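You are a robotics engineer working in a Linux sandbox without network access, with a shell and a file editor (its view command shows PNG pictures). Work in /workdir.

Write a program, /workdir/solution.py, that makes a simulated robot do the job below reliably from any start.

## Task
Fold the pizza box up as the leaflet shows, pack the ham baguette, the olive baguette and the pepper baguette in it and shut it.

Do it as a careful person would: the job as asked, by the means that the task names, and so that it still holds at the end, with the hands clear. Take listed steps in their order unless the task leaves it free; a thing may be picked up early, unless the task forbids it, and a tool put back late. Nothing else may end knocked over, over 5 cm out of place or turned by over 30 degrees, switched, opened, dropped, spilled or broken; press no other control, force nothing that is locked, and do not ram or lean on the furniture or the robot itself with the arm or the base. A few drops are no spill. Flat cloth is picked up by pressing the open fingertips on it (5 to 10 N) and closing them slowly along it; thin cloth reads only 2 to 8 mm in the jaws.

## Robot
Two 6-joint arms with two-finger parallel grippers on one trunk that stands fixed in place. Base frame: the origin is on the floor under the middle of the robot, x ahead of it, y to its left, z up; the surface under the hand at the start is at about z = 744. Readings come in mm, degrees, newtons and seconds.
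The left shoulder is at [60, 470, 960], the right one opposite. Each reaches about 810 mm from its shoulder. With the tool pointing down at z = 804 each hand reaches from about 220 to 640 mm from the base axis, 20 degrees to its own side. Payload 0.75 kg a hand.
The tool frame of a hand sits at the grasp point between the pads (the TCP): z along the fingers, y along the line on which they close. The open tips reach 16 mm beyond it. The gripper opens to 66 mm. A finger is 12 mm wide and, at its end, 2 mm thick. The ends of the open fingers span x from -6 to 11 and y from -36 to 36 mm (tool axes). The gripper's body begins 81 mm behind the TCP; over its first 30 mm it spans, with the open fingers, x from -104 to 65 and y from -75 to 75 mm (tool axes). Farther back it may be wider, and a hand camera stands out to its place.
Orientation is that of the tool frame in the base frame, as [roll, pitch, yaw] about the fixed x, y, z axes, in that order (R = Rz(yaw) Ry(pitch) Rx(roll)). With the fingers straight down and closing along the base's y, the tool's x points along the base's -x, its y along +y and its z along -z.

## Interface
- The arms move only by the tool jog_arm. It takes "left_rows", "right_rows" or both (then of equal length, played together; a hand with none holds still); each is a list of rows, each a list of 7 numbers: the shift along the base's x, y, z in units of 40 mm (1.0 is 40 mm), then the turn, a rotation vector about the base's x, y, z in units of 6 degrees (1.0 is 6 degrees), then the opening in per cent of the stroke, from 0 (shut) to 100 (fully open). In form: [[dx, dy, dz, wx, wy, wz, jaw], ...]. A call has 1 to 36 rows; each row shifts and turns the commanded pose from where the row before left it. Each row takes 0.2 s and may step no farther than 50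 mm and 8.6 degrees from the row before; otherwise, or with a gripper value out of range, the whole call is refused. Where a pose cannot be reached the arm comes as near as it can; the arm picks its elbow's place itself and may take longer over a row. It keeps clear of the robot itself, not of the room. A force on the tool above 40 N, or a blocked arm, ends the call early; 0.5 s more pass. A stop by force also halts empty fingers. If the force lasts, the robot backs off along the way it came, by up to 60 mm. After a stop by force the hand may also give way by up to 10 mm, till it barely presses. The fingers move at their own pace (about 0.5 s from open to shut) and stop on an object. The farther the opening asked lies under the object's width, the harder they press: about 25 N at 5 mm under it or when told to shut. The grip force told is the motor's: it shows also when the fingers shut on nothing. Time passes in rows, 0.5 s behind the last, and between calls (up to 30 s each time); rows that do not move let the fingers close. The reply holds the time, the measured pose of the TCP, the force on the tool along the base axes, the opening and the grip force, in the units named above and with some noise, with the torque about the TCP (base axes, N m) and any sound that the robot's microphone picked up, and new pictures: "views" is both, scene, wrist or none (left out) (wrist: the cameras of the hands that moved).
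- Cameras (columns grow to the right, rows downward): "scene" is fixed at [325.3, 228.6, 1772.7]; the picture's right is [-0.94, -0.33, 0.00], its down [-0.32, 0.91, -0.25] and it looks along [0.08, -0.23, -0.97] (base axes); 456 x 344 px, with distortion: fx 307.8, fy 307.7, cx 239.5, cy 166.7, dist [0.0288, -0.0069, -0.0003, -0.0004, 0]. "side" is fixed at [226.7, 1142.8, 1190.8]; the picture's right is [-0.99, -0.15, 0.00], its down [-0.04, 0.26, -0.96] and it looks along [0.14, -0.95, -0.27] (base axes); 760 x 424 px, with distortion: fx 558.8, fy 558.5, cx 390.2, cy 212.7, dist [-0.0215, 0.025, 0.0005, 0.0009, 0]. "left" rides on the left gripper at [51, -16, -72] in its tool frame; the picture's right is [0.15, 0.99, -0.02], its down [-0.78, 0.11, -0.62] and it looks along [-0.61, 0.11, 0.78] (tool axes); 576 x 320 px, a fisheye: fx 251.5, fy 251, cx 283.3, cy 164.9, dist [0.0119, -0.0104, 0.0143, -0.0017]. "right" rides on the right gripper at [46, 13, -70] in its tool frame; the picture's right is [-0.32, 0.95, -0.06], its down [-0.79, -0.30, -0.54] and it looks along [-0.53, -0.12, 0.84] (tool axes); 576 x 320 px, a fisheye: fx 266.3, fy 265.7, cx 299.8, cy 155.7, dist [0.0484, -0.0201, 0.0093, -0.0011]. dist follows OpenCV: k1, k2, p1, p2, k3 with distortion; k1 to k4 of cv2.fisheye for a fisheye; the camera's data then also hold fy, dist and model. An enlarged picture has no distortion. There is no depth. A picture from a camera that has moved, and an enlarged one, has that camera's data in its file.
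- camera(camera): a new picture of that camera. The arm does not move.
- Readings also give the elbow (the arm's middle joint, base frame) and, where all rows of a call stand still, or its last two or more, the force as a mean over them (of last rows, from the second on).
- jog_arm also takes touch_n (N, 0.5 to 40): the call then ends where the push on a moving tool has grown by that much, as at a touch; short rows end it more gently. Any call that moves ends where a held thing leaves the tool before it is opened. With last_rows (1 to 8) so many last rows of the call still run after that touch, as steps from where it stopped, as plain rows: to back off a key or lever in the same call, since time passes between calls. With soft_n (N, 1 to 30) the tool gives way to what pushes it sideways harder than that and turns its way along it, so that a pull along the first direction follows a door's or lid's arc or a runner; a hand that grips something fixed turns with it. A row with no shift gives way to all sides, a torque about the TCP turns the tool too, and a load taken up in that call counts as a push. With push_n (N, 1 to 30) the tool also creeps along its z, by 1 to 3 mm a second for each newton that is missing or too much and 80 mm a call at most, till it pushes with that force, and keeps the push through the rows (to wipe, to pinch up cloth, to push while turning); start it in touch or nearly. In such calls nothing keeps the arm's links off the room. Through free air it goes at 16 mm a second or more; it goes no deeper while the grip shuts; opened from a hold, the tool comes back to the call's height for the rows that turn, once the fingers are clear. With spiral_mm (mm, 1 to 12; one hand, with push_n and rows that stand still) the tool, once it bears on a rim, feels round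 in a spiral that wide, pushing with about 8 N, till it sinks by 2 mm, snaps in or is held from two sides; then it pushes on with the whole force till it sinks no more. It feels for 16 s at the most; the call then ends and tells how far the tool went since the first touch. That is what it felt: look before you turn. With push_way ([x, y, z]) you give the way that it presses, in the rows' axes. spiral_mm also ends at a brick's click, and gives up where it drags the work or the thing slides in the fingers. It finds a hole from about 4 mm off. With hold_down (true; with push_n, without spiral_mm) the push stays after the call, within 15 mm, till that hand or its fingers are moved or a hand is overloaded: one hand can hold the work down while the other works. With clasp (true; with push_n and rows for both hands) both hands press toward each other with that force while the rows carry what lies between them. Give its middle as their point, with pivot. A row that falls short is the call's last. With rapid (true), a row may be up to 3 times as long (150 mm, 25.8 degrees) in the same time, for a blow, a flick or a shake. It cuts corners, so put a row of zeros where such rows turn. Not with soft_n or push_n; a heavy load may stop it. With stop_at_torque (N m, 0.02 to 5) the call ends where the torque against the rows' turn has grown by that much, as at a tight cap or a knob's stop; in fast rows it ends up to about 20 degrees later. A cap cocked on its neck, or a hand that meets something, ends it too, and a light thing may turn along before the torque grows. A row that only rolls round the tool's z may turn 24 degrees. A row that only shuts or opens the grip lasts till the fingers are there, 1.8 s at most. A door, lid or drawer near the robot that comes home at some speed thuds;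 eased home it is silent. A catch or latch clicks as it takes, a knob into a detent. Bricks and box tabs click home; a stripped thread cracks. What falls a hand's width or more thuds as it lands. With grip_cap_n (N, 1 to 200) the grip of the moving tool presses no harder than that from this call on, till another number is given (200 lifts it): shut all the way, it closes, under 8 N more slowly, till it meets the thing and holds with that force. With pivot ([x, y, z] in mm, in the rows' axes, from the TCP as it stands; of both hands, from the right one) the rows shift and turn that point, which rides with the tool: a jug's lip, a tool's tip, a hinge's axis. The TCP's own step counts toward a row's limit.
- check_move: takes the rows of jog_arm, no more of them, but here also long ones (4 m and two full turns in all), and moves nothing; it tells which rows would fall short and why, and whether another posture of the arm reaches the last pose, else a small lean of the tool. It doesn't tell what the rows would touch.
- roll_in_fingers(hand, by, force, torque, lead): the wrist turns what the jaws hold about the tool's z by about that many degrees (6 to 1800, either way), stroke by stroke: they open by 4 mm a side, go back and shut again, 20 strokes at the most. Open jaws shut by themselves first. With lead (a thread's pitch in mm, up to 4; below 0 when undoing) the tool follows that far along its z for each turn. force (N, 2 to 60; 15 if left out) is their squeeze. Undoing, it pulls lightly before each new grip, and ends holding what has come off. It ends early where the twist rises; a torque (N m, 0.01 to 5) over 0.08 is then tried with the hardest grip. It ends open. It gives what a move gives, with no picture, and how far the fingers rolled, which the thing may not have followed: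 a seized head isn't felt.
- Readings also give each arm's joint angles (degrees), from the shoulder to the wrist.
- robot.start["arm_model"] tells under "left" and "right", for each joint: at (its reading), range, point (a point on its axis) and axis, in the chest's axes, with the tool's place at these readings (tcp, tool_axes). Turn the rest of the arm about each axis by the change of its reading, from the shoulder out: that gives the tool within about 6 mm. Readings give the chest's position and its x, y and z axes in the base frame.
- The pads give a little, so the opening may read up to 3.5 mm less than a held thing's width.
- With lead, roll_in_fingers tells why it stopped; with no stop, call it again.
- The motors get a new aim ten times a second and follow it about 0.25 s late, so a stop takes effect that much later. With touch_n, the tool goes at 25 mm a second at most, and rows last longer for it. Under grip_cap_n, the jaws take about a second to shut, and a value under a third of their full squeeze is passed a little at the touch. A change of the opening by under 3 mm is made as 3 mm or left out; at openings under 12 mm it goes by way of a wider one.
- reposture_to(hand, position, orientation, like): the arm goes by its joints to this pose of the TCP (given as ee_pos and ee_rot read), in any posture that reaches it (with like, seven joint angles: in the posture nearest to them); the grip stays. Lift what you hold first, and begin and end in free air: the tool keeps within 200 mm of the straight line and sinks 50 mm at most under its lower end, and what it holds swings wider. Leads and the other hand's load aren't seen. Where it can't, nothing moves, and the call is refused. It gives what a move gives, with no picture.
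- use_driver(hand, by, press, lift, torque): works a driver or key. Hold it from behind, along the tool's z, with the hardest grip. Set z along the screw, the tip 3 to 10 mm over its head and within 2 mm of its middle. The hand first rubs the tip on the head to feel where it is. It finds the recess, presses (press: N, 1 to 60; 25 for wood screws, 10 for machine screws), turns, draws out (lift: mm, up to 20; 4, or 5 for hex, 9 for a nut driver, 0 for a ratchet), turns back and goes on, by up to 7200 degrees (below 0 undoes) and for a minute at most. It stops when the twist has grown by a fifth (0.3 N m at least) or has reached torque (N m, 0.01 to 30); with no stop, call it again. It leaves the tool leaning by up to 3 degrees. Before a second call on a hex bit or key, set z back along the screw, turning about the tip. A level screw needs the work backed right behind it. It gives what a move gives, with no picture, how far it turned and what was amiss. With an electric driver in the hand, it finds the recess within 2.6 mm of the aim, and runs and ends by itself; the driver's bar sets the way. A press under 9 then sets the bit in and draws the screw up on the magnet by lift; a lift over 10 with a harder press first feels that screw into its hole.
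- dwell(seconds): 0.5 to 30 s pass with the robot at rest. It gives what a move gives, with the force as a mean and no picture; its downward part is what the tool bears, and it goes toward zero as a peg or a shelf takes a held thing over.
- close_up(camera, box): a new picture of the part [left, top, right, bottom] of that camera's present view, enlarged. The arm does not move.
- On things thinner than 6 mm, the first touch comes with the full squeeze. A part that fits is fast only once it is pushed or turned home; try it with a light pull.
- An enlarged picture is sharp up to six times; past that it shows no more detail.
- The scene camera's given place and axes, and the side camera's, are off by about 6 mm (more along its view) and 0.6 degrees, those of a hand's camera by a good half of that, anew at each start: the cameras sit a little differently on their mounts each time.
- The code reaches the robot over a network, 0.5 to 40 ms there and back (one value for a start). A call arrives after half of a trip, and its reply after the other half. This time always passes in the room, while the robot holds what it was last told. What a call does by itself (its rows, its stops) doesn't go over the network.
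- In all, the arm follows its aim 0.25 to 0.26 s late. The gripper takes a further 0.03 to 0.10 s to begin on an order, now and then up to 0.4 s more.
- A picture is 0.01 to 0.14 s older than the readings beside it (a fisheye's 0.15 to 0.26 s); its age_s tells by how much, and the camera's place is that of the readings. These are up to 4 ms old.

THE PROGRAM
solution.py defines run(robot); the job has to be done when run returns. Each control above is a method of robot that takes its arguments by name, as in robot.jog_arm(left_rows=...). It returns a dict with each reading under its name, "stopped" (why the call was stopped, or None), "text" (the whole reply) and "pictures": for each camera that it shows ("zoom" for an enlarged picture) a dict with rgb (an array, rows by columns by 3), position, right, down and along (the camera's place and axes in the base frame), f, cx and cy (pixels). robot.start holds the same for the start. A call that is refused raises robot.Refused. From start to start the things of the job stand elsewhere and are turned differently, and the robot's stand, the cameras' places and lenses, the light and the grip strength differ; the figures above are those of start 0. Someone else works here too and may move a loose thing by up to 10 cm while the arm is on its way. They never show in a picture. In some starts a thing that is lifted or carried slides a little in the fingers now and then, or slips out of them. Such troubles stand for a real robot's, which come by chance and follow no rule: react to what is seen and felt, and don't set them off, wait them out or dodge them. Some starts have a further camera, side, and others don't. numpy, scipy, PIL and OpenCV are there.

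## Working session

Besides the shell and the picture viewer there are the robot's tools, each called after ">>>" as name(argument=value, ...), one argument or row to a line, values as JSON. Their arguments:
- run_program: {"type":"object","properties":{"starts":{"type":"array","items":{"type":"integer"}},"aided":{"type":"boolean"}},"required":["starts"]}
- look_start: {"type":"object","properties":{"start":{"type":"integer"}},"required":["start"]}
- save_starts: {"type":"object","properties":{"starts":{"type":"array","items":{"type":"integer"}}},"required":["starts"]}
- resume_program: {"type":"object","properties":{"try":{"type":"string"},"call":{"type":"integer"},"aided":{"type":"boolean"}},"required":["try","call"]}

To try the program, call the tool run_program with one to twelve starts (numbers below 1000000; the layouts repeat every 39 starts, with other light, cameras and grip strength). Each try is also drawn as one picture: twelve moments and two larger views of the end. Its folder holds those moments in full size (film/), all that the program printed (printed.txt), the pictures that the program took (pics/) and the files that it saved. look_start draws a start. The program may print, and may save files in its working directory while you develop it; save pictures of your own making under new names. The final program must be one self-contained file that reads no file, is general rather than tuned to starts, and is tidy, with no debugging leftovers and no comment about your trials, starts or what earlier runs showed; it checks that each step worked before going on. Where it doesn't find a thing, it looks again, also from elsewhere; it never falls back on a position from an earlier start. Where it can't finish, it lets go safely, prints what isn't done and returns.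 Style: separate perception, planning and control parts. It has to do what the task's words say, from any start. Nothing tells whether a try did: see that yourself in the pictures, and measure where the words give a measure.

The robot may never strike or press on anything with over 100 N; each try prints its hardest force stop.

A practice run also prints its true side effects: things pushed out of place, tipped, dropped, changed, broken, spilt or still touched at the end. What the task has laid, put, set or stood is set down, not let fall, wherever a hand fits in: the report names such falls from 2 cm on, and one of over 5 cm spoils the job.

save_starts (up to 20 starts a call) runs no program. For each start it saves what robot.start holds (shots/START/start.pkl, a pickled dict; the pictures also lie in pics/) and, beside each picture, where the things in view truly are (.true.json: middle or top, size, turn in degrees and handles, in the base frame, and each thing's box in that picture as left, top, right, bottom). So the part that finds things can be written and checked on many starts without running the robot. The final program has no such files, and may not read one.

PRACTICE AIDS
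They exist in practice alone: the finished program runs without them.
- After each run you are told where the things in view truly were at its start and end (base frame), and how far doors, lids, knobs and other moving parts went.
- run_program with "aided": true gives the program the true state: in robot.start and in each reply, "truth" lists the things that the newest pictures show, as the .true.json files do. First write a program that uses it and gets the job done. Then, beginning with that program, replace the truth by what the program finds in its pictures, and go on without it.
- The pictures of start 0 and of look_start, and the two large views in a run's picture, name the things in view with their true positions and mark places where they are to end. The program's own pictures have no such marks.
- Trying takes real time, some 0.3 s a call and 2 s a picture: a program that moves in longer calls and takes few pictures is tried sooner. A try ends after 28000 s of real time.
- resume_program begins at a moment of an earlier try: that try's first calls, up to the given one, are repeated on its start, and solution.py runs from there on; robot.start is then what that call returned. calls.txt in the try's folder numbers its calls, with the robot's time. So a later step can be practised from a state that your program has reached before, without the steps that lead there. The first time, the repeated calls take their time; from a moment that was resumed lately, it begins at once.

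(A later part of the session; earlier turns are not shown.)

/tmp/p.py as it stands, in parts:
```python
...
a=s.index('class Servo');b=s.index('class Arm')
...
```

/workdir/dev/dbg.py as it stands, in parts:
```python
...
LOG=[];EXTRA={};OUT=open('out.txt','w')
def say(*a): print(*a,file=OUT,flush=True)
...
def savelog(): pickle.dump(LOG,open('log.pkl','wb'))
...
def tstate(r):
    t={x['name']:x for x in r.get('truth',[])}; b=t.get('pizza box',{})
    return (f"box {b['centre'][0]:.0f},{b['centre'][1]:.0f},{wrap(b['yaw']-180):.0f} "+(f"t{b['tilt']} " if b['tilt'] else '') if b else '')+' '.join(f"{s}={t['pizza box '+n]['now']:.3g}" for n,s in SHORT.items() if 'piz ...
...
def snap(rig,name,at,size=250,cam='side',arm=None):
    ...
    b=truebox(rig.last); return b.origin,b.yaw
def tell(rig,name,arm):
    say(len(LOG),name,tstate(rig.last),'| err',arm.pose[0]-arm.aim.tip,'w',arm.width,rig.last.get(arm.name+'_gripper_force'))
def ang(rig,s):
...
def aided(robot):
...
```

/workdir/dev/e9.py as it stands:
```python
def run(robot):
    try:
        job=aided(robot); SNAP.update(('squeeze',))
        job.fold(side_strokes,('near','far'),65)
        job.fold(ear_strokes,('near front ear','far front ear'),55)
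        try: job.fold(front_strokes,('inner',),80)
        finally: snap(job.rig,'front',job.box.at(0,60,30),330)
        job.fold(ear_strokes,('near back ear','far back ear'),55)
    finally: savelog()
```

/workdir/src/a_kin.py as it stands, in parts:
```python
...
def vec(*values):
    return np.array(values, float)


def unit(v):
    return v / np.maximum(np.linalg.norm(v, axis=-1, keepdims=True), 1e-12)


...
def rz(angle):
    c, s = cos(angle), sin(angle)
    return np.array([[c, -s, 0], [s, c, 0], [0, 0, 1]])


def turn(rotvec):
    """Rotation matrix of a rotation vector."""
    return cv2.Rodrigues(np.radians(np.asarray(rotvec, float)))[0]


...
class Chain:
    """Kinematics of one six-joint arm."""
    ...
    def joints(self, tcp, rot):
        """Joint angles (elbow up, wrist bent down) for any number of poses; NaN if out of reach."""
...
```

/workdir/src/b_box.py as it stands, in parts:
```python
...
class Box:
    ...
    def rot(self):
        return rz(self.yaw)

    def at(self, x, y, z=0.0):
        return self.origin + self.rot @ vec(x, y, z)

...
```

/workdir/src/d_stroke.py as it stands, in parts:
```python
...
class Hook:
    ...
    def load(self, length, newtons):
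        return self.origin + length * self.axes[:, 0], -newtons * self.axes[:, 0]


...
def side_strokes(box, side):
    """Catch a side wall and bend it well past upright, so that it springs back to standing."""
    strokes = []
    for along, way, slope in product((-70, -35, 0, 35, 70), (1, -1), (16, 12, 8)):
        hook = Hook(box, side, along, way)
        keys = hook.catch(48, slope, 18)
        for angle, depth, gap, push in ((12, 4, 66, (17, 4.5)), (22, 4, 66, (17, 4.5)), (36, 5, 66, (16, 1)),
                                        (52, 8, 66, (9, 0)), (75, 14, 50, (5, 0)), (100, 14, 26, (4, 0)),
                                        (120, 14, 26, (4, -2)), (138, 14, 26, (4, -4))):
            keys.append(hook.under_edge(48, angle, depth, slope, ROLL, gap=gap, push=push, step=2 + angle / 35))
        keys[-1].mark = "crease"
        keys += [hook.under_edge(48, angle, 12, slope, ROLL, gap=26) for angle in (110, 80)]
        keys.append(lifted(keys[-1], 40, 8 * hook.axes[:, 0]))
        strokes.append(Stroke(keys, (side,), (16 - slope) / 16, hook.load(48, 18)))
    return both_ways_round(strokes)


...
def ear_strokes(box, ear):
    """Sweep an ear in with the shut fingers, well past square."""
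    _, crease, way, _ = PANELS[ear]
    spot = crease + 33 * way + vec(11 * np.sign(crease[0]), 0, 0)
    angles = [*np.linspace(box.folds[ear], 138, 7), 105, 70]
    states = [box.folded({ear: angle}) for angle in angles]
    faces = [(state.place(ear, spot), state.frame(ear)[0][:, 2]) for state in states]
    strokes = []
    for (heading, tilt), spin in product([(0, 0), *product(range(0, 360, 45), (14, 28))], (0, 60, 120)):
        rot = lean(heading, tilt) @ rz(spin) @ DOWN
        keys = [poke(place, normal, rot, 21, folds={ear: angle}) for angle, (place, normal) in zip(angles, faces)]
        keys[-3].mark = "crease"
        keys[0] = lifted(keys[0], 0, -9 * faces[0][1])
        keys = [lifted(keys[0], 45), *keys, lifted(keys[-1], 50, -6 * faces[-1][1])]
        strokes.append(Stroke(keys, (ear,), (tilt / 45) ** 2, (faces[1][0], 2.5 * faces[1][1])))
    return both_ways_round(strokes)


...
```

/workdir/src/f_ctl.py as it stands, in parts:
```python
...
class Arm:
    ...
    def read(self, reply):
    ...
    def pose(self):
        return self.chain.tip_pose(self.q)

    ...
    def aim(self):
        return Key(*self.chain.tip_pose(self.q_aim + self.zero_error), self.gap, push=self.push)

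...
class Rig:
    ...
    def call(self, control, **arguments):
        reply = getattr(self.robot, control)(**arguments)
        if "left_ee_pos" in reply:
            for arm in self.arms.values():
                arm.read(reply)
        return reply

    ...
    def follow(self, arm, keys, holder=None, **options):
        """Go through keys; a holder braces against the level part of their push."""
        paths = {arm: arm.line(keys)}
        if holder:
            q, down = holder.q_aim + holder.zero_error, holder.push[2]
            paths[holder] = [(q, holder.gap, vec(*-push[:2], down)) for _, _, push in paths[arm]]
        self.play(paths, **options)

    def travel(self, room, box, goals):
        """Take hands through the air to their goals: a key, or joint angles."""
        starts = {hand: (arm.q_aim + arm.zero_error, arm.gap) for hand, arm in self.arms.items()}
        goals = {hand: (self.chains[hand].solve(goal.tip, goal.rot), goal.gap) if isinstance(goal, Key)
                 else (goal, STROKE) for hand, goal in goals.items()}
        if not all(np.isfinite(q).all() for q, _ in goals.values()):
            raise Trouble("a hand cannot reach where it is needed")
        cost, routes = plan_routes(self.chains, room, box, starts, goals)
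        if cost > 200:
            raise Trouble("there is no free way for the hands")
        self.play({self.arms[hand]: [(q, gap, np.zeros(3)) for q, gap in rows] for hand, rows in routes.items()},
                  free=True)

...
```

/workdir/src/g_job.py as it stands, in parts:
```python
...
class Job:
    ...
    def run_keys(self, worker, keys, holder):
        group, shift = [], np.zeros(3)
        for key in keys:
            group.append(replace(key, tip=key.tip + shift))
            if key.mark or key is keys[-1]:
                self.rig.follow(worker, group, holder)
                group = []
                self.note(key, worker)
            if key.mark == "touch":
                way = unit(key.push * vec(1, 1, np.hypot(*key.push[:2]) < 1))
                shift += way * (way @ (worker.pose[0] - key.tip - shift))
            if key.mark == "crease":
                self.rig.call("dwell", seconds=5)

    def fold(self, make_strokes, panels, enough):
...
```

```bash
cd /workdir && ./last 2 700
```

```text
runs/029_start12
 plan near P=1 0.1s None
 plan far P=1 0.0s None
 plan near P=61 1.8s 1.4 [428. -77.] 3 left sc0 [-116. 36.] hold [50. 33.] [-0. 0.7]
 plan far P=61 2.4s 1.9 [332. -77.] 3 right sc0 [116. -71.] hold [-50. -66.] [ 0.1 -0.5]
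 plan near P=1 0.7s 0.3 [428. -76.] 2 left sc0 [-116. 36.] hold [50. 33.] [-0. 0.7]
 plan far P=1 0.0s None
12 touch t28 box 429,-74,1 | err [-0.7 -0.7 0.3] w 65.7 0.0
13 touch t29 box 429,-74,1 | err [1.3 0.9 0.3] w 66 0.4
14 rolled t32 box 429,-74,1 Rs=4.7 | err [-0.3 -0.2 2.2] w 66 0.8
15 caught t34 box 429,-74,2 Rs=4.7 | err [-0.8 -0.2 2. ] w 66 0.4
16 crease t39 box 430,-74,2 Rs=134 | err [-1.1 -3. 2.3] w 26.4 1.1
18 end t47 box 430,-74,2 Rs=78.4 Rfe=-1.2 Rbe=-1.3 | err [-0.6 -0.3 0.8] w 26.1 0.0
 plan far P=1 0.0s None
 plan far P=303 4.6s 2.9 [394. -49.] -16 right sc0.2 [116. -71.] hold [-25. -66.] [ 0.5 -0.1]
 plan far P=1 0.3s 1.7 [399. -52.] -15 right sc0.2 [116. -71.] hold [-25. -33.] [ 0. -0.5]
25 touch t72 box 400,-54,-15 Rs=77.9 Rfe=-1.2 Rbe=-1.3 | err [ 2. 0.7 -1.3] w 65.7 0.1
26 touch t73 box 400,-54,-15 Rs=77.9 Rfe=-1.2 Rbe=-1.3 | err [ 2.1 1.4 -0.1] w 66 1.4
27 rolled t76 box 400,-54,-15 Rs=77.9 Ls=4.9 Rfe=-1.2 Rbe=-1.3 | err [0.8 2.1 1.1] w 66 0.4
28 caught t78 box 400,-55,-15 Rs=77.9 Ls=4.9 Rfe=-1.2 Rbe=-1.3 | err [1.5 1.4 1. ] w 66 1.3
29 crease t83 box 400,-55,-15 Rs=77.9 Ls=128 Rfe=-1.2 Rbe=-1.3 | err [3.9 1.4 6.3] w 26.7 1.1
31 end t91 box 400,-55,-15 Rs=77.8 Ls=74 Rfe=-1.2 Rbe=-1.3 | err [ 0.9 -0.1 0.6] w 26.4 0.1
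 plan near front ear P=1 1.2s 0.2 [400. -54.] -15 left sc0.1 [-128. 123.] hold [-25. 33.] [-0.2 0.6]
 plan far front ear P=1 0.4s 0.6 [400. -54.] -15 left sc0.4 [133. 123.] hold [-25. 0.] [-0.2 0.6]
37 crease t108 box 401,-54,-15 Rs=85.9 Ls=73.9 Rfe=138 Rbe=-1.2 | err [ 1.7 1.2 -0.9] w 0 25.3
39 end t116 box 401,-54,-15 Rs=76 Ls=73.9 Rfe=79.7 Rbe=-1.2 | err [ 0.9 -0.5 -0.5] w 0 26.1
 plan far front ear P=1 0.4s 0.7 [401. -54.] -15 left sc0.4 [133. 123.] hold [-25. 0.] [-0.2 0.6]
45 crease t133 box 403,-52,-16 Rs=76 Ls=66.7 Rfe=79.7 Lfe=141 Rbe=-1.2 | err [-0.8 1. -1.3] w 0 26.2
47 end t142 box 403,-52,-16 Rs=76 Ls=66.7 Rfe=79.7 Lfe=82.1 Rbe=-1.2 | err [-0. 0. 0.8] w 0 25.9
 plan front P=1 0.5s 0 [403. -52.] -16 left sc0 [-14. 174.] hold [-25. -66.] [-0.2 0.6]
52 touch t152 box 404,-50,-16 Rs=76 Ls=66.7 Rfe=79.7 Lfe=82 Rbe=-1.2 | err [0. 0.4 1.1] w 66 1.0
53 touch t154 box 404,-50,-16 Rs=76 Ls=66.7 Rfe=79.7 Lfe=82 Rbe=-1.2 | err [ 1.5 6.5 -0.3] w 66 0.3
54 rolled t157 box 405,-50,-16 Rs=76 Ls=66.7 Rfe=79.7 Lfe=82 Rbe=-1.2 fw=2.1 | err [-1.3 0.2 -1.4] w 66 0.4
55 caught t158 box 405,-50,-16 Rs=76 Ls=66.7 Rfe=79.7 Lfe=82 Rbe=-1.2 fw=2.2 | err [-1.3 -0.2 -1.4] w 66 0.2
56 rim t164 box 405,-49,-16 Rs=75 Ls=66.7 Rfe=108 Lfe=101 Rbe=-1.2 fw=94.7 wt=8 iw=6.2 | err [-0.7 0.3 -2.7] w 66 0.7
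57 rim t166 box 405,-49,-16 Rs=73.8 Ls=66.4 Rfe=129 Lfe=112 Rbe=-1.2 fw=98.1 wt=21.4 iw=12.7 | err [-1.3 -1.3 1.4] w 49.8 0.3
58 rim t167 box 405,-49,-16 Rs=72.1 Ls=66.9 Rfe=136 Lfe=126 Rbe=-1.2 fw=100 wt=42.1 iw=12.9 | err [-2. -3.6 2.9] w 19.5 0.1
59 rim t168 box 405,-49,-16 Rs=71.5 Ls=68.1 Rfe=124 Lfe=127 Rbe=-1.2 fw=98.1 wt=49.5 iw=11.1 | err [-3.2 -9.6 13.8] w 14.5 32.5
60 inner t170 box 405,-49,-16 Rs=75 Ls=71.5 Rfe=80.1 Lfe=82.2 Rbe=-1.2 fw=52 wt=79 iw=9.1 | err [ 0.6 2.1 -2.6] w 47.2 0.7
61 inner t171 box 405,-49,-16 Rs=75 Ls=71.8 Rfe=90.7 Lfe=94.6 Rbe=-1.2 fw=60.5 wt=83.2 iw=9 | err [-1.1 -4.6 13.8] w 41.9 1.2
62 inner t172 box 405,-49,-16 Rs=77.3 Ls=74.8 Rfe=107 Lfe=112 Rbe=-1.2 fw=71.4 wt=84.2 iw=8.2 | err [ -2.9 -11.9 25.1] w 32.3 0.6
63 inner t174 box 405,-49,-16 Rs=79.4 Ls=77.2 Rfe=112 Lfe=117 Rbe=-1.2 fw=74.3 wt=88.1 iw=4.8 | err [ -4.2 -15.9 32.5] w 25.7 7.3
64 inner t175 box 405,-49,-16 Rs=80 Ls=77.5 Rfe=105 Lfe=110 Rbe=-1.2 fw=67.4 wt=93.2 iw=3.3 | err [ -3.9 -17. 37.1] w 24.4 32.9
65 squeeze t180 box 405,-49,-16 Rs=80.6 Ls=78.1 Rfe=104 Lfe=110 Rbe=-1.2 fw=66 wt=94.7 iw=3.2 | err [ -3.7 -16.2 36.7] w 24.1 32.5
66 squeeze box 405,-49,-16 Rs=80.6 Ls=78.1 Rfe=104 Lfe=110 Rbe=-1.2 fw=65.9 wt=94.7 iw=3.2
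67 open t187 box 405,-50,-16 Rs=82.1 Ls=79.6 Rfe=102 Lfe=108 Rbe=-1.2 fw=60.4 wt=97.9 iw=4.9 | err [ -2.4 -15.1 35.3] w 30 0.5
68 end t188 box 405,-49,-16 Rs=78.6 Ls=74.1 Rfe=80.1 Lfe=82.1 Rbe=-1.2 fw=53.7 wt=56.7 iw=1.5 | err [ 0.4 1.1 -0.5] w 30 0.0
69 front box 405,-49,-16 Rs=78.6 Ls=74.1 Rfe=80.1 Lfe=82.1 Rbe=-1.2 fw=53.7 wt=56.7 iw=1.5
    try: job.fold(front_strokes,('inner',),80)
         ~~~~~~~~^^^^^^^^^^^^^^^^^^^^^^^^^^^^^
  File "solution.py", line 1010, in fold
    raise Trouble(f"the {left[0]} panel does not stay folded")
<run_path>.Trouble: the inner panel does not stay folded
```

View /tmp/m.png

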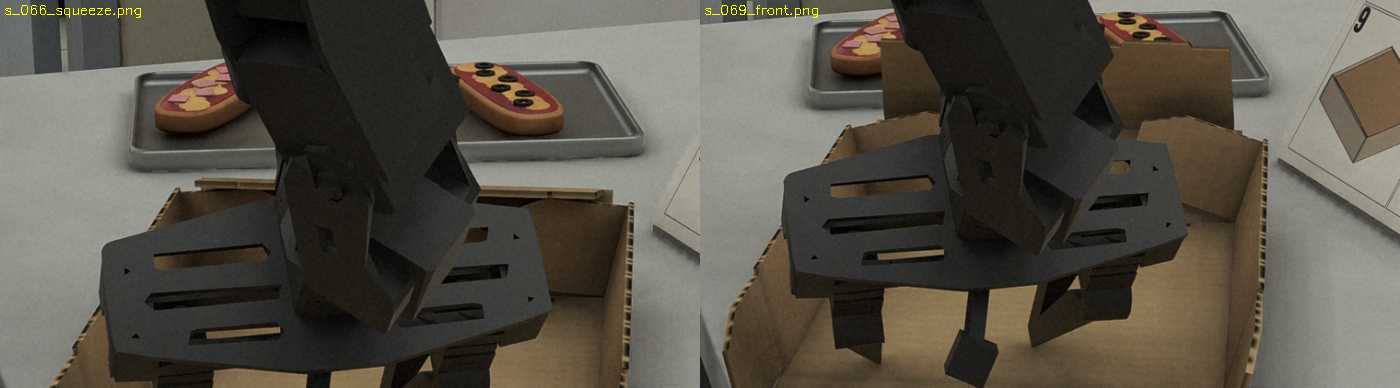

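```bash
cd /workdir && grep -ho "[RL]s=1[3-9][0-9]" runs/*/out.txt runs/*/printed.txt | sort | uniq -c; grep -n "14[0-9]\|15[0-9]\|16[0-9]" dev/e[4-8].py | cut -c1-220; cat > dev/e12.py <<'E'
def run(robot):
    try:
        job=aided(robot); rig=job.rig; L,R=rig.arms.values()
        b=job.box; a=L.aim
        for d,f in ((0,8),(6,8),(12,8),(18,8),(18,14),(18,20)):
            rig.follow(L,[replace(a,tip=a.tip+b.rot@vec(d*.35,0,-d),push=b.rot@vec(2,0,-f),step=3)],R); tell(rig,f'd{d} f{f}',L)
        snap(rig,'x',b.at(-80,0,20),260)
        rig.call('dwell',seconds=5)
        rig.follow(L,[replace(a,tip=a.tip+b.rot@vec(-10,0,50),push=vec(0,0,0),step=8)],R); tell(rig,'up',L)
        rig.call('dwell',seconds=30); tell(rig,'later',L)
    finally: savelog()
E
RES=029:16 ./mk dev/e12.py && ./dry
```

```text
      1 Rs=134
      1 Rs=139
      1 Rs=142
      2 Rs=146
dev/e4.py:5:        for p,pl in zip(([380,-200,900],[300,-330,850],[450,-300,900],[400,-250,820]),([380,200,900],[300,130,850],[450,150,900],[400,50,820])):
dev/e4.py:14:            rig.go(R,W(146,-70,50)+off,Rt,66,step=15,free=True)
dev/e4.py:15:            rig.go(R,W(146,-70,8)+off,step=10,free=True)
dev/e4.py:35:            rig.follow(R,[(W(150,-70,60)+off,Rt,66),(P(a0,60),Rt,66),(P(a0,38),Rt,66)]+[(P(a,38),Rt,66) for a in np.linspace(a0,top,12)],step=6)
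dev/e5.py:11:        for p,pl in zip(([380,-200,900],[300,-330,850],[450,-300,900],[400,-300,950]),([380,200,900],[300,130,850],[450,150,900],[380,100,900])):
dev/e5.py:19:        for top in(10,20,30,45,60,90,90,105,120,135,150):
dev/e5.py:24:            rig.follow(R,[(W(152,70,70)+off,Rt,66),(P(a0,10),Rt,66)],step=10,free=True)
dev/e5.py:28:            rig.go(R,R.aim[0]+B@vec(15,0,0)); rig.go(R,W(152,70,70)+off); tell(rig,'off',R)
dev/e6.py:5:        for p,pl in zip(([380,-200,900],[300,-330,850],[450,-300,900],[400,-250,820]),([380,200,900],[300,130,850],[450,150,900],[400,50,820])):
dev/e6.py:15:            rig.follow(R,[pose(148,30,ln)],step=15,free=True); rig.follow(R,[pose(148,8,ln)],free=True)
dev/e6.py:21:            snap(rig,f'w{ln}',at,150); return z
dev/e6.py:42:            if top>20: rig.follow(R,[pose(150,60,20),P(a0,56)])
dev/e7.py:5:        for p,pl in zip(([380,-200,900],[300,-330,850],[450,-300,900],[400,-250,820]),([380,200,900],[300,130,850],[450,150,900],[400,50,820])):
dev/e7.py:19:            rig.follow(R,[pose(148,50,psi,al,0)],step=15,free=True); rig.follow(R,[pose(148,8,psi,al,0)],free=True)
dev/e7.py:22:            both([pose(141,z,psi,al,0)],H,-4); tell(rig,'in',R)
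dev/e7.py:23:            for sg,ps,x in((12,psi,140),(24,psi,139),(35,psi/2,137),(35,-1,136)):
dev/e7.py:25:            snap(rig,'roll',at,150)
dev/e7.py:28:            both([pose(150,z+5,-1,al,35)],0,0)
dev/e8.py:9:        rig.follow(R,[pose(140,40)],step=4); tell(rig,'free',R)
dev/e8.py:14:            rig.follow(R,[(W(145,60,50),Rt,0),P(a0,55)]+[P(a) for a in np.linspace(a0,top,14)],step=6); a1=ang(rig,'Rs')
dev/e8.py:17:            rig.follow(R,[P(a) for a in np.linspace(top,70,12)]+[(W(145,60,50),Rt,0)],step=6); say(T,a1,a2,ang(rig,'Rs'))
17 d0 f8  | err [0. 0. 0.] w 26.0 None
18 d6 f8  | err [0. 0. 0.] w 26.0 None
19 d12 f8  | err [0. 0. 0.] w 26.0 None
20 d18 f8  | err [0. 0. 0.] w 26.0 None
21 d18 f14  | err [0. 0. 0.] w 26.0 None
22 d18 f20  | err [0. 0. 0.] w 26.0 None
24 up  | err [0. 0. 0.] w 26.0 None
25 later  | err [0. 0. 0.] w 26.0 None
```

>>> resume_program(
  try="029_start12",
  call=16,
  aided=true,
)

```text
start 12: the program ran to its end; ended at 83 s after 10 calls; force stops 0; side effects: order box is still touched; picture: runs/030_start12/film.png
truly, at the start (base frame, mm): pizza box middle [404.0, -52.0, 733.0], turned -177.0 degrees; ham baguette middle [377.0, 336.0, 745.0], turned 61.0 degrees; pizza box inside top [404.0, -53.0, 734.0], turned -177.0 degrees; olive baguette middle [536.0, 302.0, 745.0], turned -81.0 degrees; pepper baguette middle [449.0, 300.0, 745.0], turned -126.0 degrees; pizza box right side middle [289.0, -58.0, 733.0], turned to 0.0 degrees (shut 90.0, open 0.0); pizza box right front ear middle [281.0, 64.0, 733.0], turned to -0.0 degrees (shut 90.0, open 0.0); pizza box right back ear middle [296.0, -178.0, 733.0], turned to 0.0 degrees (shut 90.0, open 0.0); baking tray middle [466.0, 314.0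, 737.0], turned 85.0 degrees; pizza box front wall middle [397.0, 69.0, 733.0], turned to -0.0 degrees (shut 90.0, open 0.0); pizza box back wall middle [411.0, -172.0, 733.0], turned to -0.0 degrees (shut 90.0, open 0.0); pizza box wall top middle [395.0, 96.0, 733.0], turned to -0.0 degrees (shut 90.0, open 0.0); pizza box inner wall middle [394.0, 123.0, 733.0], turned to 0.0 degrees (shut 90.0, open 0.0); pizza box left side middle [519.0, -45.0, 733.0], turned to 0.0 degrees (shut 90.0, open 0.0); pizza box right lid wing middle [313.0, -297.0, 733.0], turned to 0.0 degrees (shut 90.0, open 0.0); pizza box left front ear middle [512.0, 78.0, 733.0], turned to -0.0 degrees (shut 90.0, open 0.0)
truly, at the end (base frame, mm): pizza box middle [431.0, -74.0, 733.0], turned -178.0 degrees; ham baguette middle [377.0, 336.0, 745.0], turned 61.0 degrees; pizza box inside top [431.0, -76.0, 734.0], turned -178.0 degrees; olive baguette middle [536.0, 302.0, 745.0], turned -81.0 degrees; pepper baguette middle [449.0, 300.0, 745.0], turned -126.0 degrees; pizza box left side middle [546.0, -71.0, 733.0], turned to 0.0 degrees (shut 90.0, open 0.0); pizza box right side middle [341.0, -77.0, 757.0], turned to 94.9 degrees (shut 90.0, open 0.0); pizza box front wall middle [427.0, 47.0, 733.0], turned to 0.0 degrees (shut 90.0, open 0.0); pizza box right front ear middle [318.0, 37.0, 758.0], turned to -43.7 degrees (shut 90.0, open 0.0); pizza box left front ear middle [542.0, 52.0, 733.0], turned to 0.0 degrees (shut 90.0, open 0.0); pizza box wall top middle [426.0, 74.0, 733.0], turned to -0.0 degrees (shut 90.0, open 0.0); pizza box back wall middle [434.0, -195.0, 733.0], turned to 0.0 degrees (shut 90.0, open 0.0); pizza box left back ear middle [550.0, -191.0, 733.0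], turned to 0.0 degrees (shut 90.0, open 0.0); pizza box inner wall middle [425.0, 101.0, 733.0], turned to -0.0 degrees (shut 90.0, open 0.0); pizza box right back ear middle [326.0, -190.0, 758.0], turned to -43.7 degrees (shut 90.0, open 0.0); leaflet middle [703.0, -77.0, 864.0], turned -78.0 degrees
truly, parts that move: pizza box right side turns from 90 (shut) to 0 (open) degrees: 0 at the start, 0 to 160.8 on the way, 94.9 at the end; pizza box right front ear turns from 90 (shut) to 0 (open) degrees: -0 at the start, -78.6 to -0 on the way, -43.7 at the end; pizza box right back ear turns from 90 (shut) to 0 (open) degrees: 0 at the start, -78.6 to 0 on the way, -43.7 at the end; pizza box front wall turns from 90 (shut) to 0 (open) degrees: -0 at the start, -0 to -0 on the way, 0 at the end; pizza box back wall turns from 90 (shut) to 0 (open) degrees: -0 at the start, -0 to -0 on the way, 0 at the end; pizza box wall top turns from 90 (shut) to 0 (open) degrees: -0 at the start, -0 to -0 on the way, -0 at the end; pizza box inner wall turns from 90 (shut) to 0 (open) degrees: 0 at the start, 0 to 0 on the way, -0 at the end; pizza box left side turns from 90 (shut) to 0 (open) degrees: 0 at the start, 0 to 0 on the way, 0 at the end
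```

```bash
cd /workdir && ./last 1 700; grep -h -B1 -A2 "Rs=14[0-9]" runs/0[01]*/out.txt | cut -c1-150 | head -20
```

```text
runs/030_start12
17 d0 f8 box 430,-74,2 Rs=136 Rfe=-3 Rbe=-3 | err [-0.3 -3.1 1.3] w 26.1 0.2
18 d6 f8 box 430,-74,2 Rs=140 Rfe=-10 Rbe=-10 | err [-0.8 -3.3 5.6] w 26.1 0.4
19 d12 f8 box 430,-74,2 Rs=145 Rfe=-21.8 Rbe=-21.7 | err [-0.8 -3.1 9.4] w 26.4 1.4
20 d18 f8 box 430,-75,2 Rs=151 Rfe=-40.8 Rbe=-40.8 | err [-0.9 -3.5 12.4] w 26.4 1.2
21 d18 f14 box 430,-75,2 Rs=160 Rfe=-73.1 Rbe=-73.1 | err [ 1.3 -3.4 7.8] w 26.1 0.0
22 d18 f20 box 430,-75,2 Rs=161 Rfe=-77.3 Rbe=-77.3 | err [ 1.6 -3.4 7.2] w 26.1 0.4
23 x box 430,-75,2 Rs=161 Rfe=-77.4 Rbe=-77.3
25 up box 430,-75,2 Rs=95 Rfe=-43.7 Rbe=-43.8 | err [-0.2 0.9 -0. ] w 26.1 0.1
26 later box 431,-74,2 Rs=94.9 Rfe=-43.7 Rbe=-43.7 | err [-0. 0.6 0.6] w 26.1 0.0
```

```bash
cd /workdir && python3 - <<'E'
p='src/d_stroke.py'; s=open(p).read()
s=s.replace("(120, 14, 26, (4, -2)), (138, 14, 26, (4, -4))):","(120, 14, 26, (4, -2)), (137, 13, 26, (4, -5)), (150, 12, 26, (2, -14))):")
s=s.replace("for angle in (110, 80)]","for angle in (120, 88)]")
s=s.replace("np.linspace(box.folds[ear], 138, 7)","np.linspace(box.folds[ear], 138, 8)")
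open(p,'w').write(s)
p='src/f_ctl.py'; s=open(p).read()
s=s.replace('''    def travel(self, room''','''    def reach(self, arm, holder=None, most=24.0):
        """Bear harder in the way of the present push till the hand has got to its aim."""
        for _ in range(5):
            key = arm.aim
            way, force = unit(key.push), np.linalg.norm(key.push)
            short = way @ (key.tip - arm.pose[0])
            if short < 0.7 or force >= most:
                return
            self.follow(arm, [replace(key, push=way * min(force + 0.7 + 0.8 * short, most))], holder)

    def travel(self, room''')
open(p,'w').write(s)
p='src/g_job.py'; s=open(p).read()
s=s.replace('''                self.rig.call("dwell", seconds=5)
''','''                self.rig.reach(worker, holder)
                self.rig.call("dwell", seconds=5)
                self.note(key, worker)
''')
open(p,'w').write(s)
p='dev/dbg.py'; s=open(p).read()
s=s.replace("'w',arm.width,rig.last.get(arm.name+'_gripper_force'))","f'w{arm.width:.0f} g{rig.last.get(arm.name+\"_gripper_force\",0):.0f} p{np.linalg.norm(arm.push):.0f}')")
s=s.replace("def tell(rig,name,arm):\n    say(len(LOG),name,tstate(rig.last),","PREV={}\ndef delta(r):\n    o=[]\n    for w in tstate(r).replace('box ','box=').split():\n        k,_,v=w.partition('=')\n        if k=='box' or not v: ch=PREV.get(k)!=v\n        else: ch=abs(float(PREV.get(k,0))-float(v))>1.5; w=f'{k}={float(v):.0f}'\n        if ch: PREV[k]=v; o.append(w)\n    return ' '.join(o)\ndef tell(rig,name,arm):\n    say(len(LOG),name,delta(rig.last),")
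s=s.replace("'| err',arm.pose[0]-arm.aim.tip,f'w","'|',' '.join(f'{v:.0f}' for v in (arm.pose[0]-arm.aim.tip)@rz(EXTRA['box'][1])),f'w")
open(p,'w').write(s)
E
sed -i "s/SNAP.update(('squeeze',))/pass/" dev/e9.py; ./mk dev/e9.py && T=30 ./dry | head -1
```

```text
dry ok 80 calls 198 s
```

>>> run_program(
  starts=[12],
  aided=true,
)

```text
start 12: the program crashed; ended at 135 s after 47 calls; force stops 1, the hardest at 40 N; side effects: order box is still touched; order box right side is still touched; picture: runs/031_start12/film.png
truly, at the start (base frame, mm): pizza box middle [404.0, -52.0, 733.0], turned -177.0 degrees; ham baguette middle [377.0, 336.0, 745.0], turned 61.0 degrees; pizza box inside top [404.0, -53.0, 734.0], turned -177.0 degrees; olive baguette middle [536.0, 302.0, 745.0], turned -81.0 degrees; pepper baguette middle [449.0, 300.0, 745.0], turned -126.0 degrees; pizza box right side middle [289.0, -58.0, 733.0], turned to 0.0 degrees (shut 90.0, open 0.0); pizza box right front ear middle [281.0, 64.0, 733.0], turned to -0.0 degrees (shut 90.0, open 0.0); pizza box right back ear middle [296.0, -178.0, 733.0], turned to 0.0 degrees (shut 90.0, open 0.0); baking tray middle [466.0, 314.0, 737.0], turned 85.0 degrees; pizza box front wall middle [397.0, 69.0, 733.0], turned to -0.0 degrees (shut 90.0, open 0.0); pizza box back wall middle [411.0, -172.0, 733.0], turned to -0.0 degrees (shut 90.0, open 0.0); pizza box wall top middle [395.0, 96.0, 733.0], turned to -0.0 degrees (shut 90.0, open 0.0); pizza box inner wall middle [394.0, 123.0, 733.0], turned to 0.0 degrees (shut 90.0, open 0.0); pizza box left side middle [519.0, -45.0, 733.0], turned to 0.0 degrees (shut 90.0, open 0.0); pizza box right lid wing middle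 [313.0, -297.0, 733.0], turned to 0.0 degrees (shut 90.0, open 0.0); pizza box left front ear middle [512.0, 78.0, 733.0], turned to -0.0 degrees (shut 90.0, open 0.0)
truly, at the end (base frame, mm): pizza box middle [370.0, -102.0, 734.0], turned 179.0 degrees; ham baguette middle [377.0, 336.0, 745.0], turned 61.0 degrees; pizza box inside top [369.0, -104.0, 736.0], turned 179.0 degrees; olive baguette middle [536.0, 302.0, 745.0], turned -81.0 degrees; pepper baguette middle [449.0, 300.0, 745.0], turned -126.0 degrees; pizza box right front ear middle [296.0, 20.0, 756.0], turned to 15.9 degrees (shut 90.0, open 0.0); pizza box right side middle [287.0, -102.0, 757.0], turned to 110.6 degrees (shut 90.0, open 0.0); pizza box left side middle [466.0, -104.0, 758.0], turned to 77.5 degrees (shut 90.0, open 0.0); pizza box front wall middle [371.0, 18.0, 734.0], turned to -4.9 degrees (shut 90.0, open 0.0); pizza box back wall middle [368.0, -223.0, 733.0], turned to 1.0 degrees (shut 90.0, open 0.0); pizza box wall top middle [372.0, 46.0, 733.0], turned to 1.8 degrees (shut 90.0, open 0.0); pizza box inner wall middle [372.0, 73.0, 733.0], turned to 2.1 degrees (shut 90.0, open 0.0); pizza box left front ear middle [439.0, -7.0, 766.0], turned to 82.6 degrees (shut 90.0, open 0.0); pizza box right back ear middle [276.0, -220.0, 758.0], turned to -20.9 degrees (shut 90.0, open 0.0); pizza box left back ear middle [465.0, -224.0, 756.0], turned to -0.6 degrees (shut 90.0, open 0.0); pizza box lid middle [366.0, -338.0, 733.0], turned to -0.0 degrees (shut 90.0, open 0.0)
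truly, parts that move: pizza box right side turns from 90 (shut) to 0 (open) degrees: 0 at the start, 0 to 151.6 on the way, 110.6 at the end; pizza box right front ear turns from 90 (shut) to 0 (open) degrees: -0 at the start, -47.4 to 15.9 on the way, 15.9 at the end; pizza box right back ear turns from 90 (shut) to 0 (open) degrees: 0 at the start, -47.3 to 0 on the way, -20.9 at the end; pizza box front wall turns from 90 (shut) to 0 (open) degrees: -0 at the start, -4.9 to -0 on the way, -4.9 at the end; pizza box back wall turns from 90 (shut) to 0 (open) degrees: -0 at the start, -0 to 1 on the way, 1 at the end; pizza box wall top turns from 90 (shut) to 0 (open) degrees: -0 at the start, -0 to 1.8 on the way, 1.8 at the end; pizza box inner wall turns from 90 (shut) to 0 (open) degrees: 0 at the start, 0 to 2.1 on the way, 2.1 at the end; pizza box left side turns from 90 (shut) to 0 (open) degrees: 0 at the start, 0 to 140.3 on the way, 77.5 at the end
Traceback (most recent call last):
  File "solution.py", line 1128, in run
    job.fold(ear_strokes,('near front ear','far front ear'),55)
    ~~~~~~~~^^^^^^^^^^^^^^^^^^^^^^^^^^^^^^^^^^^^^^^^^^^^^^^^^^^
  File "solution.py", line 1019, in fold
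    self.perform(self.plan([make_strokes(self.box.at_origin(), panel) for panel in left]))
    ~~~~~~~~~~~~^^^^^^^^^^^^^^^^^^^^^^^^^^^^^^^^^^^^^^^^^^^^^^^^^^^^^^^^^^^^^^^^^^^^^^^^^^
  File "solution.py", line 995, in perform
    self.run_keys(worker, in_base_frame(plan.stroke.keys[1:], self.box), holder)
    ~~~~~~~~~~~~~^^^^^^^^^^^^^^^^^^^^^^^^^^^^^^^^^^^^^^^^^^^^^^^^^^^^^^^^^^^^^^^
  File "solution.py", line 1002, in run_keys
    self.rig.follow(worker, group, holder)
    ~~~~~~~~~~~~~~~^^^^^^^^^^^^^^^^^^^^^^^
  File "solution.py", line 902, in follow
    self.play(paths, **options)
    ~~~~~~~~~^^^^^^^^^^^^^^^^^^
  File "solution.py", line 889, in play
    raise Trouble(f"a move was stopped: {reply['stopped'] or 'out of reach'}")
<run_path>.Trouble: a move was stopped: stopped in row 21 (left hand): the force on the tool passed its limit at 40 N (the readings are from after the stop); the commanded pose is now the measured one
```

```bash
cd /workdir && ./last 1 700 | grep -v "^ plan"
```

```text
runs/031_start12
12 touch t30 box=431,-73,1 | -1 1 0 w66 g0 p5
13 touch t31 | 2 2 0 w66 g1 p18
14 rolled t34 Rs=5 | 0 1 2 w66 g0 p18
15 caught t36 box=432,-73,2 | -0 0 2 w66 g0 p18
16 crease t41 Rs=142 Rfe=-12 Rbe=-12 | -4 -3 3 w26 g2 p14
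19 crease t48 Rs=152 Rfe=-47 Rbe=-47 | -2 -2 -2 w25 g0 p19
20 end t51 Rs=88 Rfe=-21 Rbe=-21 | -1 1 0 w26 g0 p0
27 touch t76 box=356,-97,1 | 0 1 -1 w64 g0 p5
28 touch t77 | 1 2 0 w66 g7 p18
29 rolled t80 Ls=5 | 1 2 1 w66 g6 p18
30 caught t82 | 1 2 1 w66 g6 p18
31 crease t87 box=355,-97,1 Ls=137 Lfe=-4 Lbe=-4 | 5 2 7 w26 g0 p14
34 crease t94 Ls=140 Lfe=-12 Lbe=-12 | 4 1 6 w26 g1 p24
35 end t97 Ls=82 Lbe=-1 | 0 -0 1 w26 g0 p0
40 crease t114 box=356,-96,1 Ls=90 Lfe=143 | 3 2 1 w0 g25 p0
41 crease t119 | 3 1 1 w0 g26 p0
42 end t122 Ls=78 Lfe=83 | 0 -1 1 w0 g26 p0
 # 47 ['stops so far: 1, the hardest at 40 N', 'stopped in row 21 (left hand): the force on the tool passed its limit at 40 N (the readings are from after the stop); the commanded pose is now the measured one']
    self.play(paths, **options)
    ~~~~~~~~~^^^^^^^^^^^^^^^^^^
  File "solution.py", line 889, in play
    raise Trouble(f"a move was stopped: {reply['stopped'] or 'out of reach'}")
<run_path>.Trouble: a move was stopped: stopped in row 21 (left hand): the force on the tool passed its limit at 40 N (the readings are from after the stop); the commanded pose is now the measured one
```

```bash
cd /workdir && ls runs/031_start12/film; grep "^ plan" runs/031_start12/out.txt; python3 - <<'E'
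import pickle,numpy as np
np.set_printoptions(precision=1,suppress=True,linewidth=170)
L=pickle.load(open('/workdir/runs/031_start12/log.pkl','rb'))
for i in (30,31,32,33,34,46,47):
    e=L[i-1]
    for h in('left','right'): print(i,h,e['st'][h]['q_read'],e['st'][h]['pose'][0],e['st'][h]['aim'][0],e['st'][h]['pose'][1][:,2],e[h+'_contact_force'])
E
```

```text
00_0s.png
01_14s.png
02_25s.png
03_31s.png
04_48s.png
05_67s.png
06_80s.png
07_94s.png
08_107s.png
09_114s.png
10_128s.png
11_135s.png
 plan near P=1 0.1s None
 plan far P=1 0.0s None
 plan near P=61 1.9s 1.5 [428. -77.] 3 left sc0.0 [-116.   36.] hold [50. 33.] [-0.   0.7]
 plan far P=61 3.8s 2.2 [ 368. -102.] 3 right sc0.5 [115. -36.] hold [-25. -33.] [ 0.5 -0.5]
 plan near P=1 0.7s 0.5 [429. -75.] 1 left sc0.0 [-116.   36.] hold [50. 33.] [-0.   0.7]
 plan far P=1 0.0s None
 plan far P=1 0.0s None
 plan far P=286 4.2s 3.6 [348. -98.] 2 right sc0.0 [116. -71.] hold [-25. -33.] [-0.1 -0.7]
 plan far P=1 0.4s 3.7 [355. -95.] 1 right sc0.2 [116. -36.] hold [-25.   0.] [-0.2 -0.4]
 plan near front ear P=1 0.7s 0.3 [355. -97.] 1 left sc0.1 [-134.  112.] hold [0. 0.] [-0.1  0.7]
 plan far front ear P=1 0.6s 0.1 [355. -97.] 1 left sc0.1 [124. 123.] hold [ 0. 33.] [-0.1  0.7]
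 plan near front ear P=1 0.7s 0.3 [356. -96.] 1 left sc0.1 [-134.  112.] hold [0. 0.] [-0.1  0.7]
30 left [ -55.9   59.5   57.3  -33.8   47.5 -112.1] [331.8 -96.8 735.2] [330.5 -96.2 735.5] [-0.1 -0.5 -0.9] [-8.8, -4.3, 19.5]
30 right [ 29.6  50.6  72.4  33.2  59.5 -77.9] [ 463.8 -120.7  740. ] [ 462.4 -122.4  738.9] [-0.2  0.4 -0.9] [28.6, 9.3, -6.2]
31 left [ -55.9   59.5   57.4  -33.8   47.3 -112.2] [331.8 -96.9 735. ] [330.5 -96.2 735.5] [-0.1 -0.5 -0.9] [1.2, -0.8, 19.2]
31 right [ 32.7  40.2  88.5  36.   52.7 -78.6] [ 410.8 -121.8  762.6] [ 405.4 -123.7  755.7] [-0.2  0.4 -0.9] [14.3, 5.5, 7.7]
32 left [ -55.9   59.5   57.4  -33.8   47.3 -112.2] [331.8 -96.9 735. ] [330.5 -96.2 735.5] [-0.1 -0.5 -0.9] [-9.2, 9.8, 20.4]
32 right [ 32.7  40.2  88.9  36.3  52.4 -78.9] [ 409.7 -122.1  761.7] [ 405.4 -123.7  755.7] [-0.2  0.4 -0.9] [12.6, 5.6, 7.9]
33 left [ -55.9   59.5   57.4  -33.8   47.3 -112.1] [331.8 -96.8 735. ] [330.5 -96.2 735.5] [-0.1 -0.5 -0.9] [-9.4, 9.5, 20.5]
33 right [ 32.7  40.1  89.   36.5  52.2 -79.2] [ 409.3 -122.1  761.4] [ 405.4 -123.7  755.7] [-0.2  0.4 -0.9] [8.9, 4.5, 9.1]
34 left [ -55.9   59.5   57.4  -33.8   47.3 -112.1] [331.7 -96.8 735. ] [330.5 -96.2 735.5] [-0.1 -0.5 -0.9] [-8.7, 8.3, 19.9]
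34 right [ 32.7  40.2  89.   36.4  52.3 -79.3] [ 409.3 -122.2  761.4] [ 405.4 -123.7  755.7] [-0.2  0.4 -0.9] [8.3, 4.1, 8.6]
46 left [-63.6  33.   91.5 -21.5  51.2 125.1] [218.9  13.  799.8] [220.   13.6 801.5] [-0.2 -0.2 -1. ] [2.2, -1.9, 4.0]
46 right [ 34.3  39.  110.2  86.1  37.   44.2] [357.  -95.5 735.2] [356.7 -95.8 735.4] [-0.1  0.7 -0.7] [-7.7, -0.7, 19.1]
47 left [-58.6  46.5  74.9 -20.8  58.5 128.8] [275.   -4.8 757. ] [292.9 -19.8 759.7] [-0.2 -0.1 -1. ] [5.0, -8.8, -0.5]
47 right [ 32.7  38.9 109.9  85.7  37.1  44.6] [ 369.2 -103.4  737. ] [356.7 -95.8 735.4] [-0.1  0.7 -0.7] [-1.0, -2.8, 0.4]
```

View /workdir/runs/031_start12/film.png

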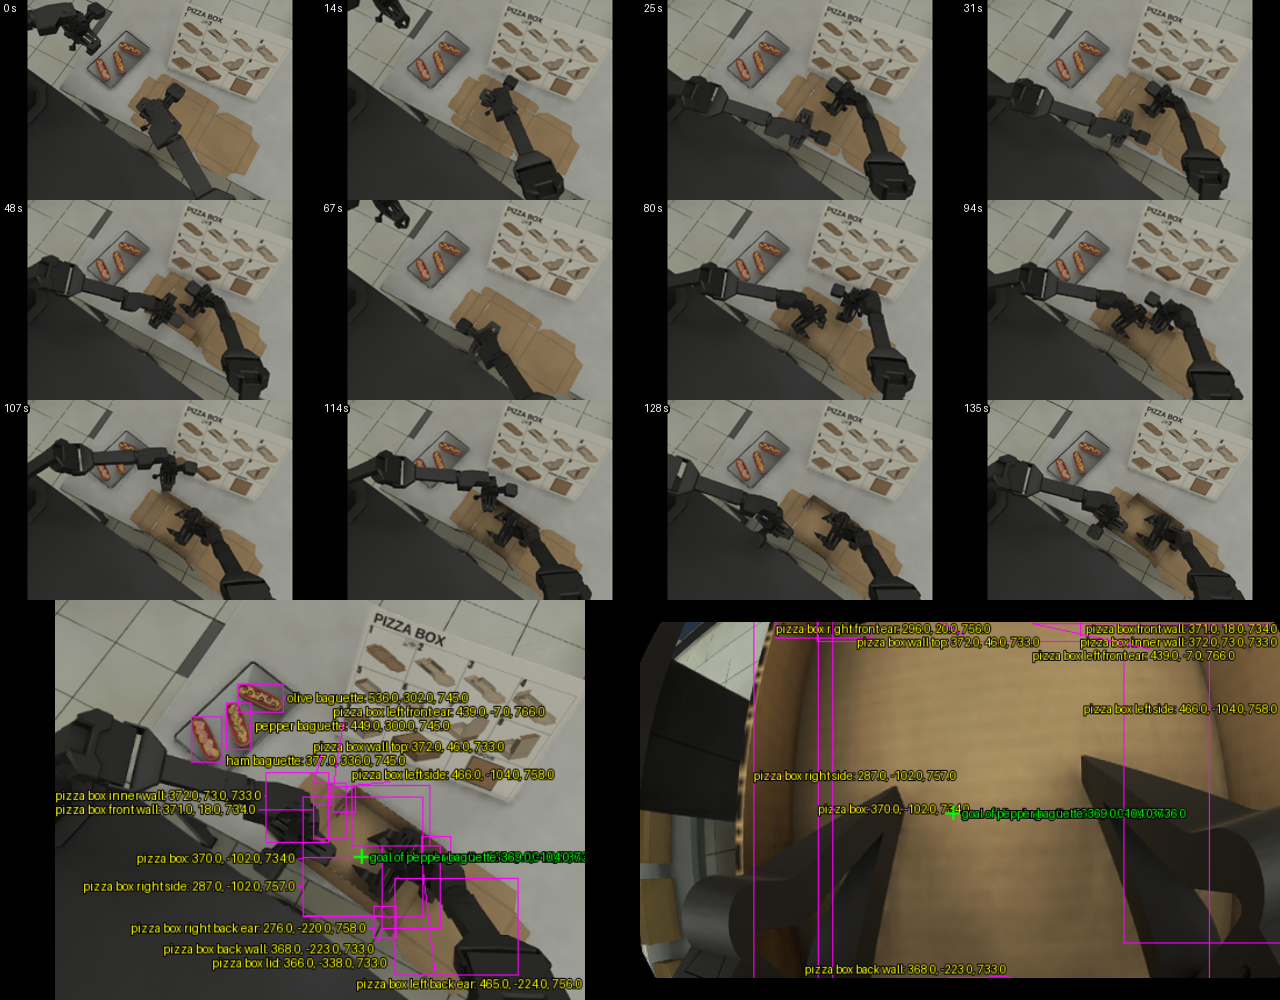

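```bash
cd /workdir && python3 - <<'E'
import pickle,numpy as np,glob,re
seen={}
for f in sorted(glob.glob('/workdir/runs/*/log.pkl')):
    try: L=pickle.load(open(f,'rb'))
    except Exception as ex: continue
    for i,e in enumerate(L):
        if not e or 'text' not in e: continue
        for l in e['text'].split('\n'):
            if l and not l.startswith(('left_','right_','chest','time','truth')):
                k=re.sub(r'[-\d.]+','#',l); k=re.sub(r'(#, )+','#, ',k)
                seen.setdefault(k,[]).append((f[14:17],i+1,l))
for k,v in seen.items(): print(len(v),[x[:2] for x in v[-6:]],v[-1][2][:260])
E
```

```text
1144 [('031', 42), ('031', 43), ('031', 44), ('031', 45), ('031', 46), ('031', 47)] right joints allow a turn about the tool's z of: [130.0, -220.0]
629 [('031', 36), ('031', 37), ('031', 40), ('031', 42), ('031', 44), ('031', 47)] left joints allow a turn about the tool's z of: [40.0, -300.0]
15 [('004', 189), ('004', 190), ('004', 191), ('004', 192), ('004', 194), ('019', 15)] left hand out of reach, approached as far as the arm can: row 1 (row 1: joint 2 at its end (1 is at the shoulder); short by 22.0 mm and 2.0 degrees)
123 [('021', 81), ('028', 10), ('028', 11), ('029', 66), ('029', 69), ('030', 23)] 5.01 times; it has an f, cx and cy of its own
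3 [('005', 37), ('028', 12), ('028', 13)] taken
2 [('013', 5), ('015', 5)] left hand out of reach, approached as far as the arm can: row 13 (row 13: the arm can't take that pose from this posture; short by 14.0 mm and 5.0 degrees)
10 [('013', 84), ('013', 85), ('013', 89), ('013', 90), ('013', 94), ('013', 95)] right hand out of reach, approached as far as the arm can: row 14 (row 14: the arm would meet the robot's body; short by 5.0 mm and 0.0 degrees)
3 [('016', 50), ('021', 84), ('031', 47)] stops so far: 1, the hardest at 40 N
2 [('016', 50), ('021', 84)] stopped in row 23 (right hand): the force on the tool passed its limit at 40 N (the readings are from after the stop); the commanded pose is now the measured one
1 [('031', 47)] stopped in row 21 (left hand): the force on the tool passed its limit at 40 N (the readings are from after the stop); the commanded pose is now the measured one
```

```bash
cd /workdir && cat dev/forces.py; cat > /tmp/a.py <<'E'
import pickle,numpy as np
exec(open('/workdir/src/a_kin.py').read())
np.set_printoptions(precision=1,suppress=True,linewidth=170)
L=pickle.load(open('/workdir/runs/031_start12/log.pkl','rb'))
for h,ii in(('left',(16,17,18,19)),('right',(31,32,33,34))):
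  c=Chain([60,470 if h=='left' else -470,960])
  for i in ii:
    e=L[i-1]; s=e['st'][h]
    qc=c.joints(s['sent'][0]+s['mean'][:3],s['sent'][1]@turn(s['mean'][3:6]))
    print(i,h,s['push'],s['sent'][0],'dq',qc-s['q_read'],s['sense'],e[h+'_contact_force'],e[h+'_wrist_torque'],np.array(e['kw'].get(h+'_rows',[[0]*7]))[-1,:3]*40)
E
./py /tmp/a.py
```

```text
import sys,pickle,glob
exec(''.join(open(f).read() for f in sorted(glob.glob('/workdir/src/[a-f]_*.py'))))
np.set_printoptions(precision=2,suppress=True,linewidth=170)
L=pickle.load(open(glob.glob(f'/workdir/runs/{sys.argv[1]}*/log.pkl')[0],'rb')); h=sys.argv[2]; c=Chain([60,470 if h=='left' else -470,960])
for i in range(int(sys.argv[3])-1,int(sys.argv[4])):
    e=L[i]; s=e['st'][h]
    if h+'_contact_force' not in e: continue
    q=s['q_read']; J=c.jacobian(q); t=np.degrees(J[:3].T@vec(*e[h+'_contact_force']))/1000+J[3:].T@vec(*e[h+'_wrist_torque'])
    qc=c.joints(s['sent'][0]+s['mean'][:3],s['sent'][1]@turn(s['mean'][3:6]))
    print(i+1,'tau',t,'F',e[h+'_contact_force'],'cmd-q',qc-q)
16 left [  2.    0.1 -14. ] [383.6 -33.5 763.3] dq [ 1.   1.6 -0.5 -0.6 -0.1  1.2] [ 1.  1. -1. -1. -1.  1.] [-14.9, 18.6, 21.2] [0.04, 0.28, 0.01] [ -0.1   2.3 -10. ]
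17 left [  2.5   0.1 -17.4] [382.9 -31.2 758.3] dq [ 0.8  1.7 -0.2 -0.   0.   0.7] [ 1.  1. -1. -1. -1.  1.] [-9.0, 8.6, 20.5] [0.44, 0.34, -0.05] [-0.7  2.3 -4.9]
18 left [  2.7   0.1 -19.1] [382.5 -30.  755.8] dq [ 0.8  1.8 -0.1  0.2  0.3  0.5] [ 1.  1. -1. -1. -1.  1.] [-8.2, 8.7, 19.3] [0.06, 0.27, -0.02] [-0.4  1.2 -2.6]
19 left [  2.7   0.1 -19.1] [382.5 -30.  755.8] dq [ 0.7  1.5  0.1 -0.1  0.4  0.7] [ 1.  1. -1. -1. -1.  1.] [-4.7, 3.7, 17.0] [0.17, 0.26, 0.06] [0 0 0]
31 right [ -2.  -0. -14.] [ 414.6 -126.9  791.5] dq [ 0.4 -0.7  0.9  0.1  0.  -0.3] [ 1. -1.  1.  1. -1. -1.] [14.3, 5.5, 7.7] [-0.18, 0.02, 0.18] [-3.5 -1.8 -7. ]
32 right [ -3.   -0.1 -20.7] [ 411.2 -128.8  784.5] dq [ 0.5  0.1  0.7 -0.4  0.3  0.1] [ 1. -1.  1.  1. -1. -1.] [12.6, 5.6, 7.9] [-0.17, -0.01, 0.21] [-3.4 -1.9 -7. ]
33 right [ -3.4  -0.1 -23.8] [ 409.6 -129.7  781.5] dq [ 0.5  0.4  0.7 -0.6  0.5  0.3] [ 1. -1.  1.  1. -1. -1.] [8.9, 4.5, 9.1] [0.0, -0.4, -0.17] [-1.5 -0.9 -3.1]
34 right [ -3.4  -0.1 -23.8] [ 409.6 -129.7  781.5] dq [ 0.5  0.4  0.7 -0.6  0.5  0.4] [ 1. -1.  1.  1. -1. -1.] [8.3, 4.1, 8.6] [0.04, -0.44, -0.17] [0 0 0]
```

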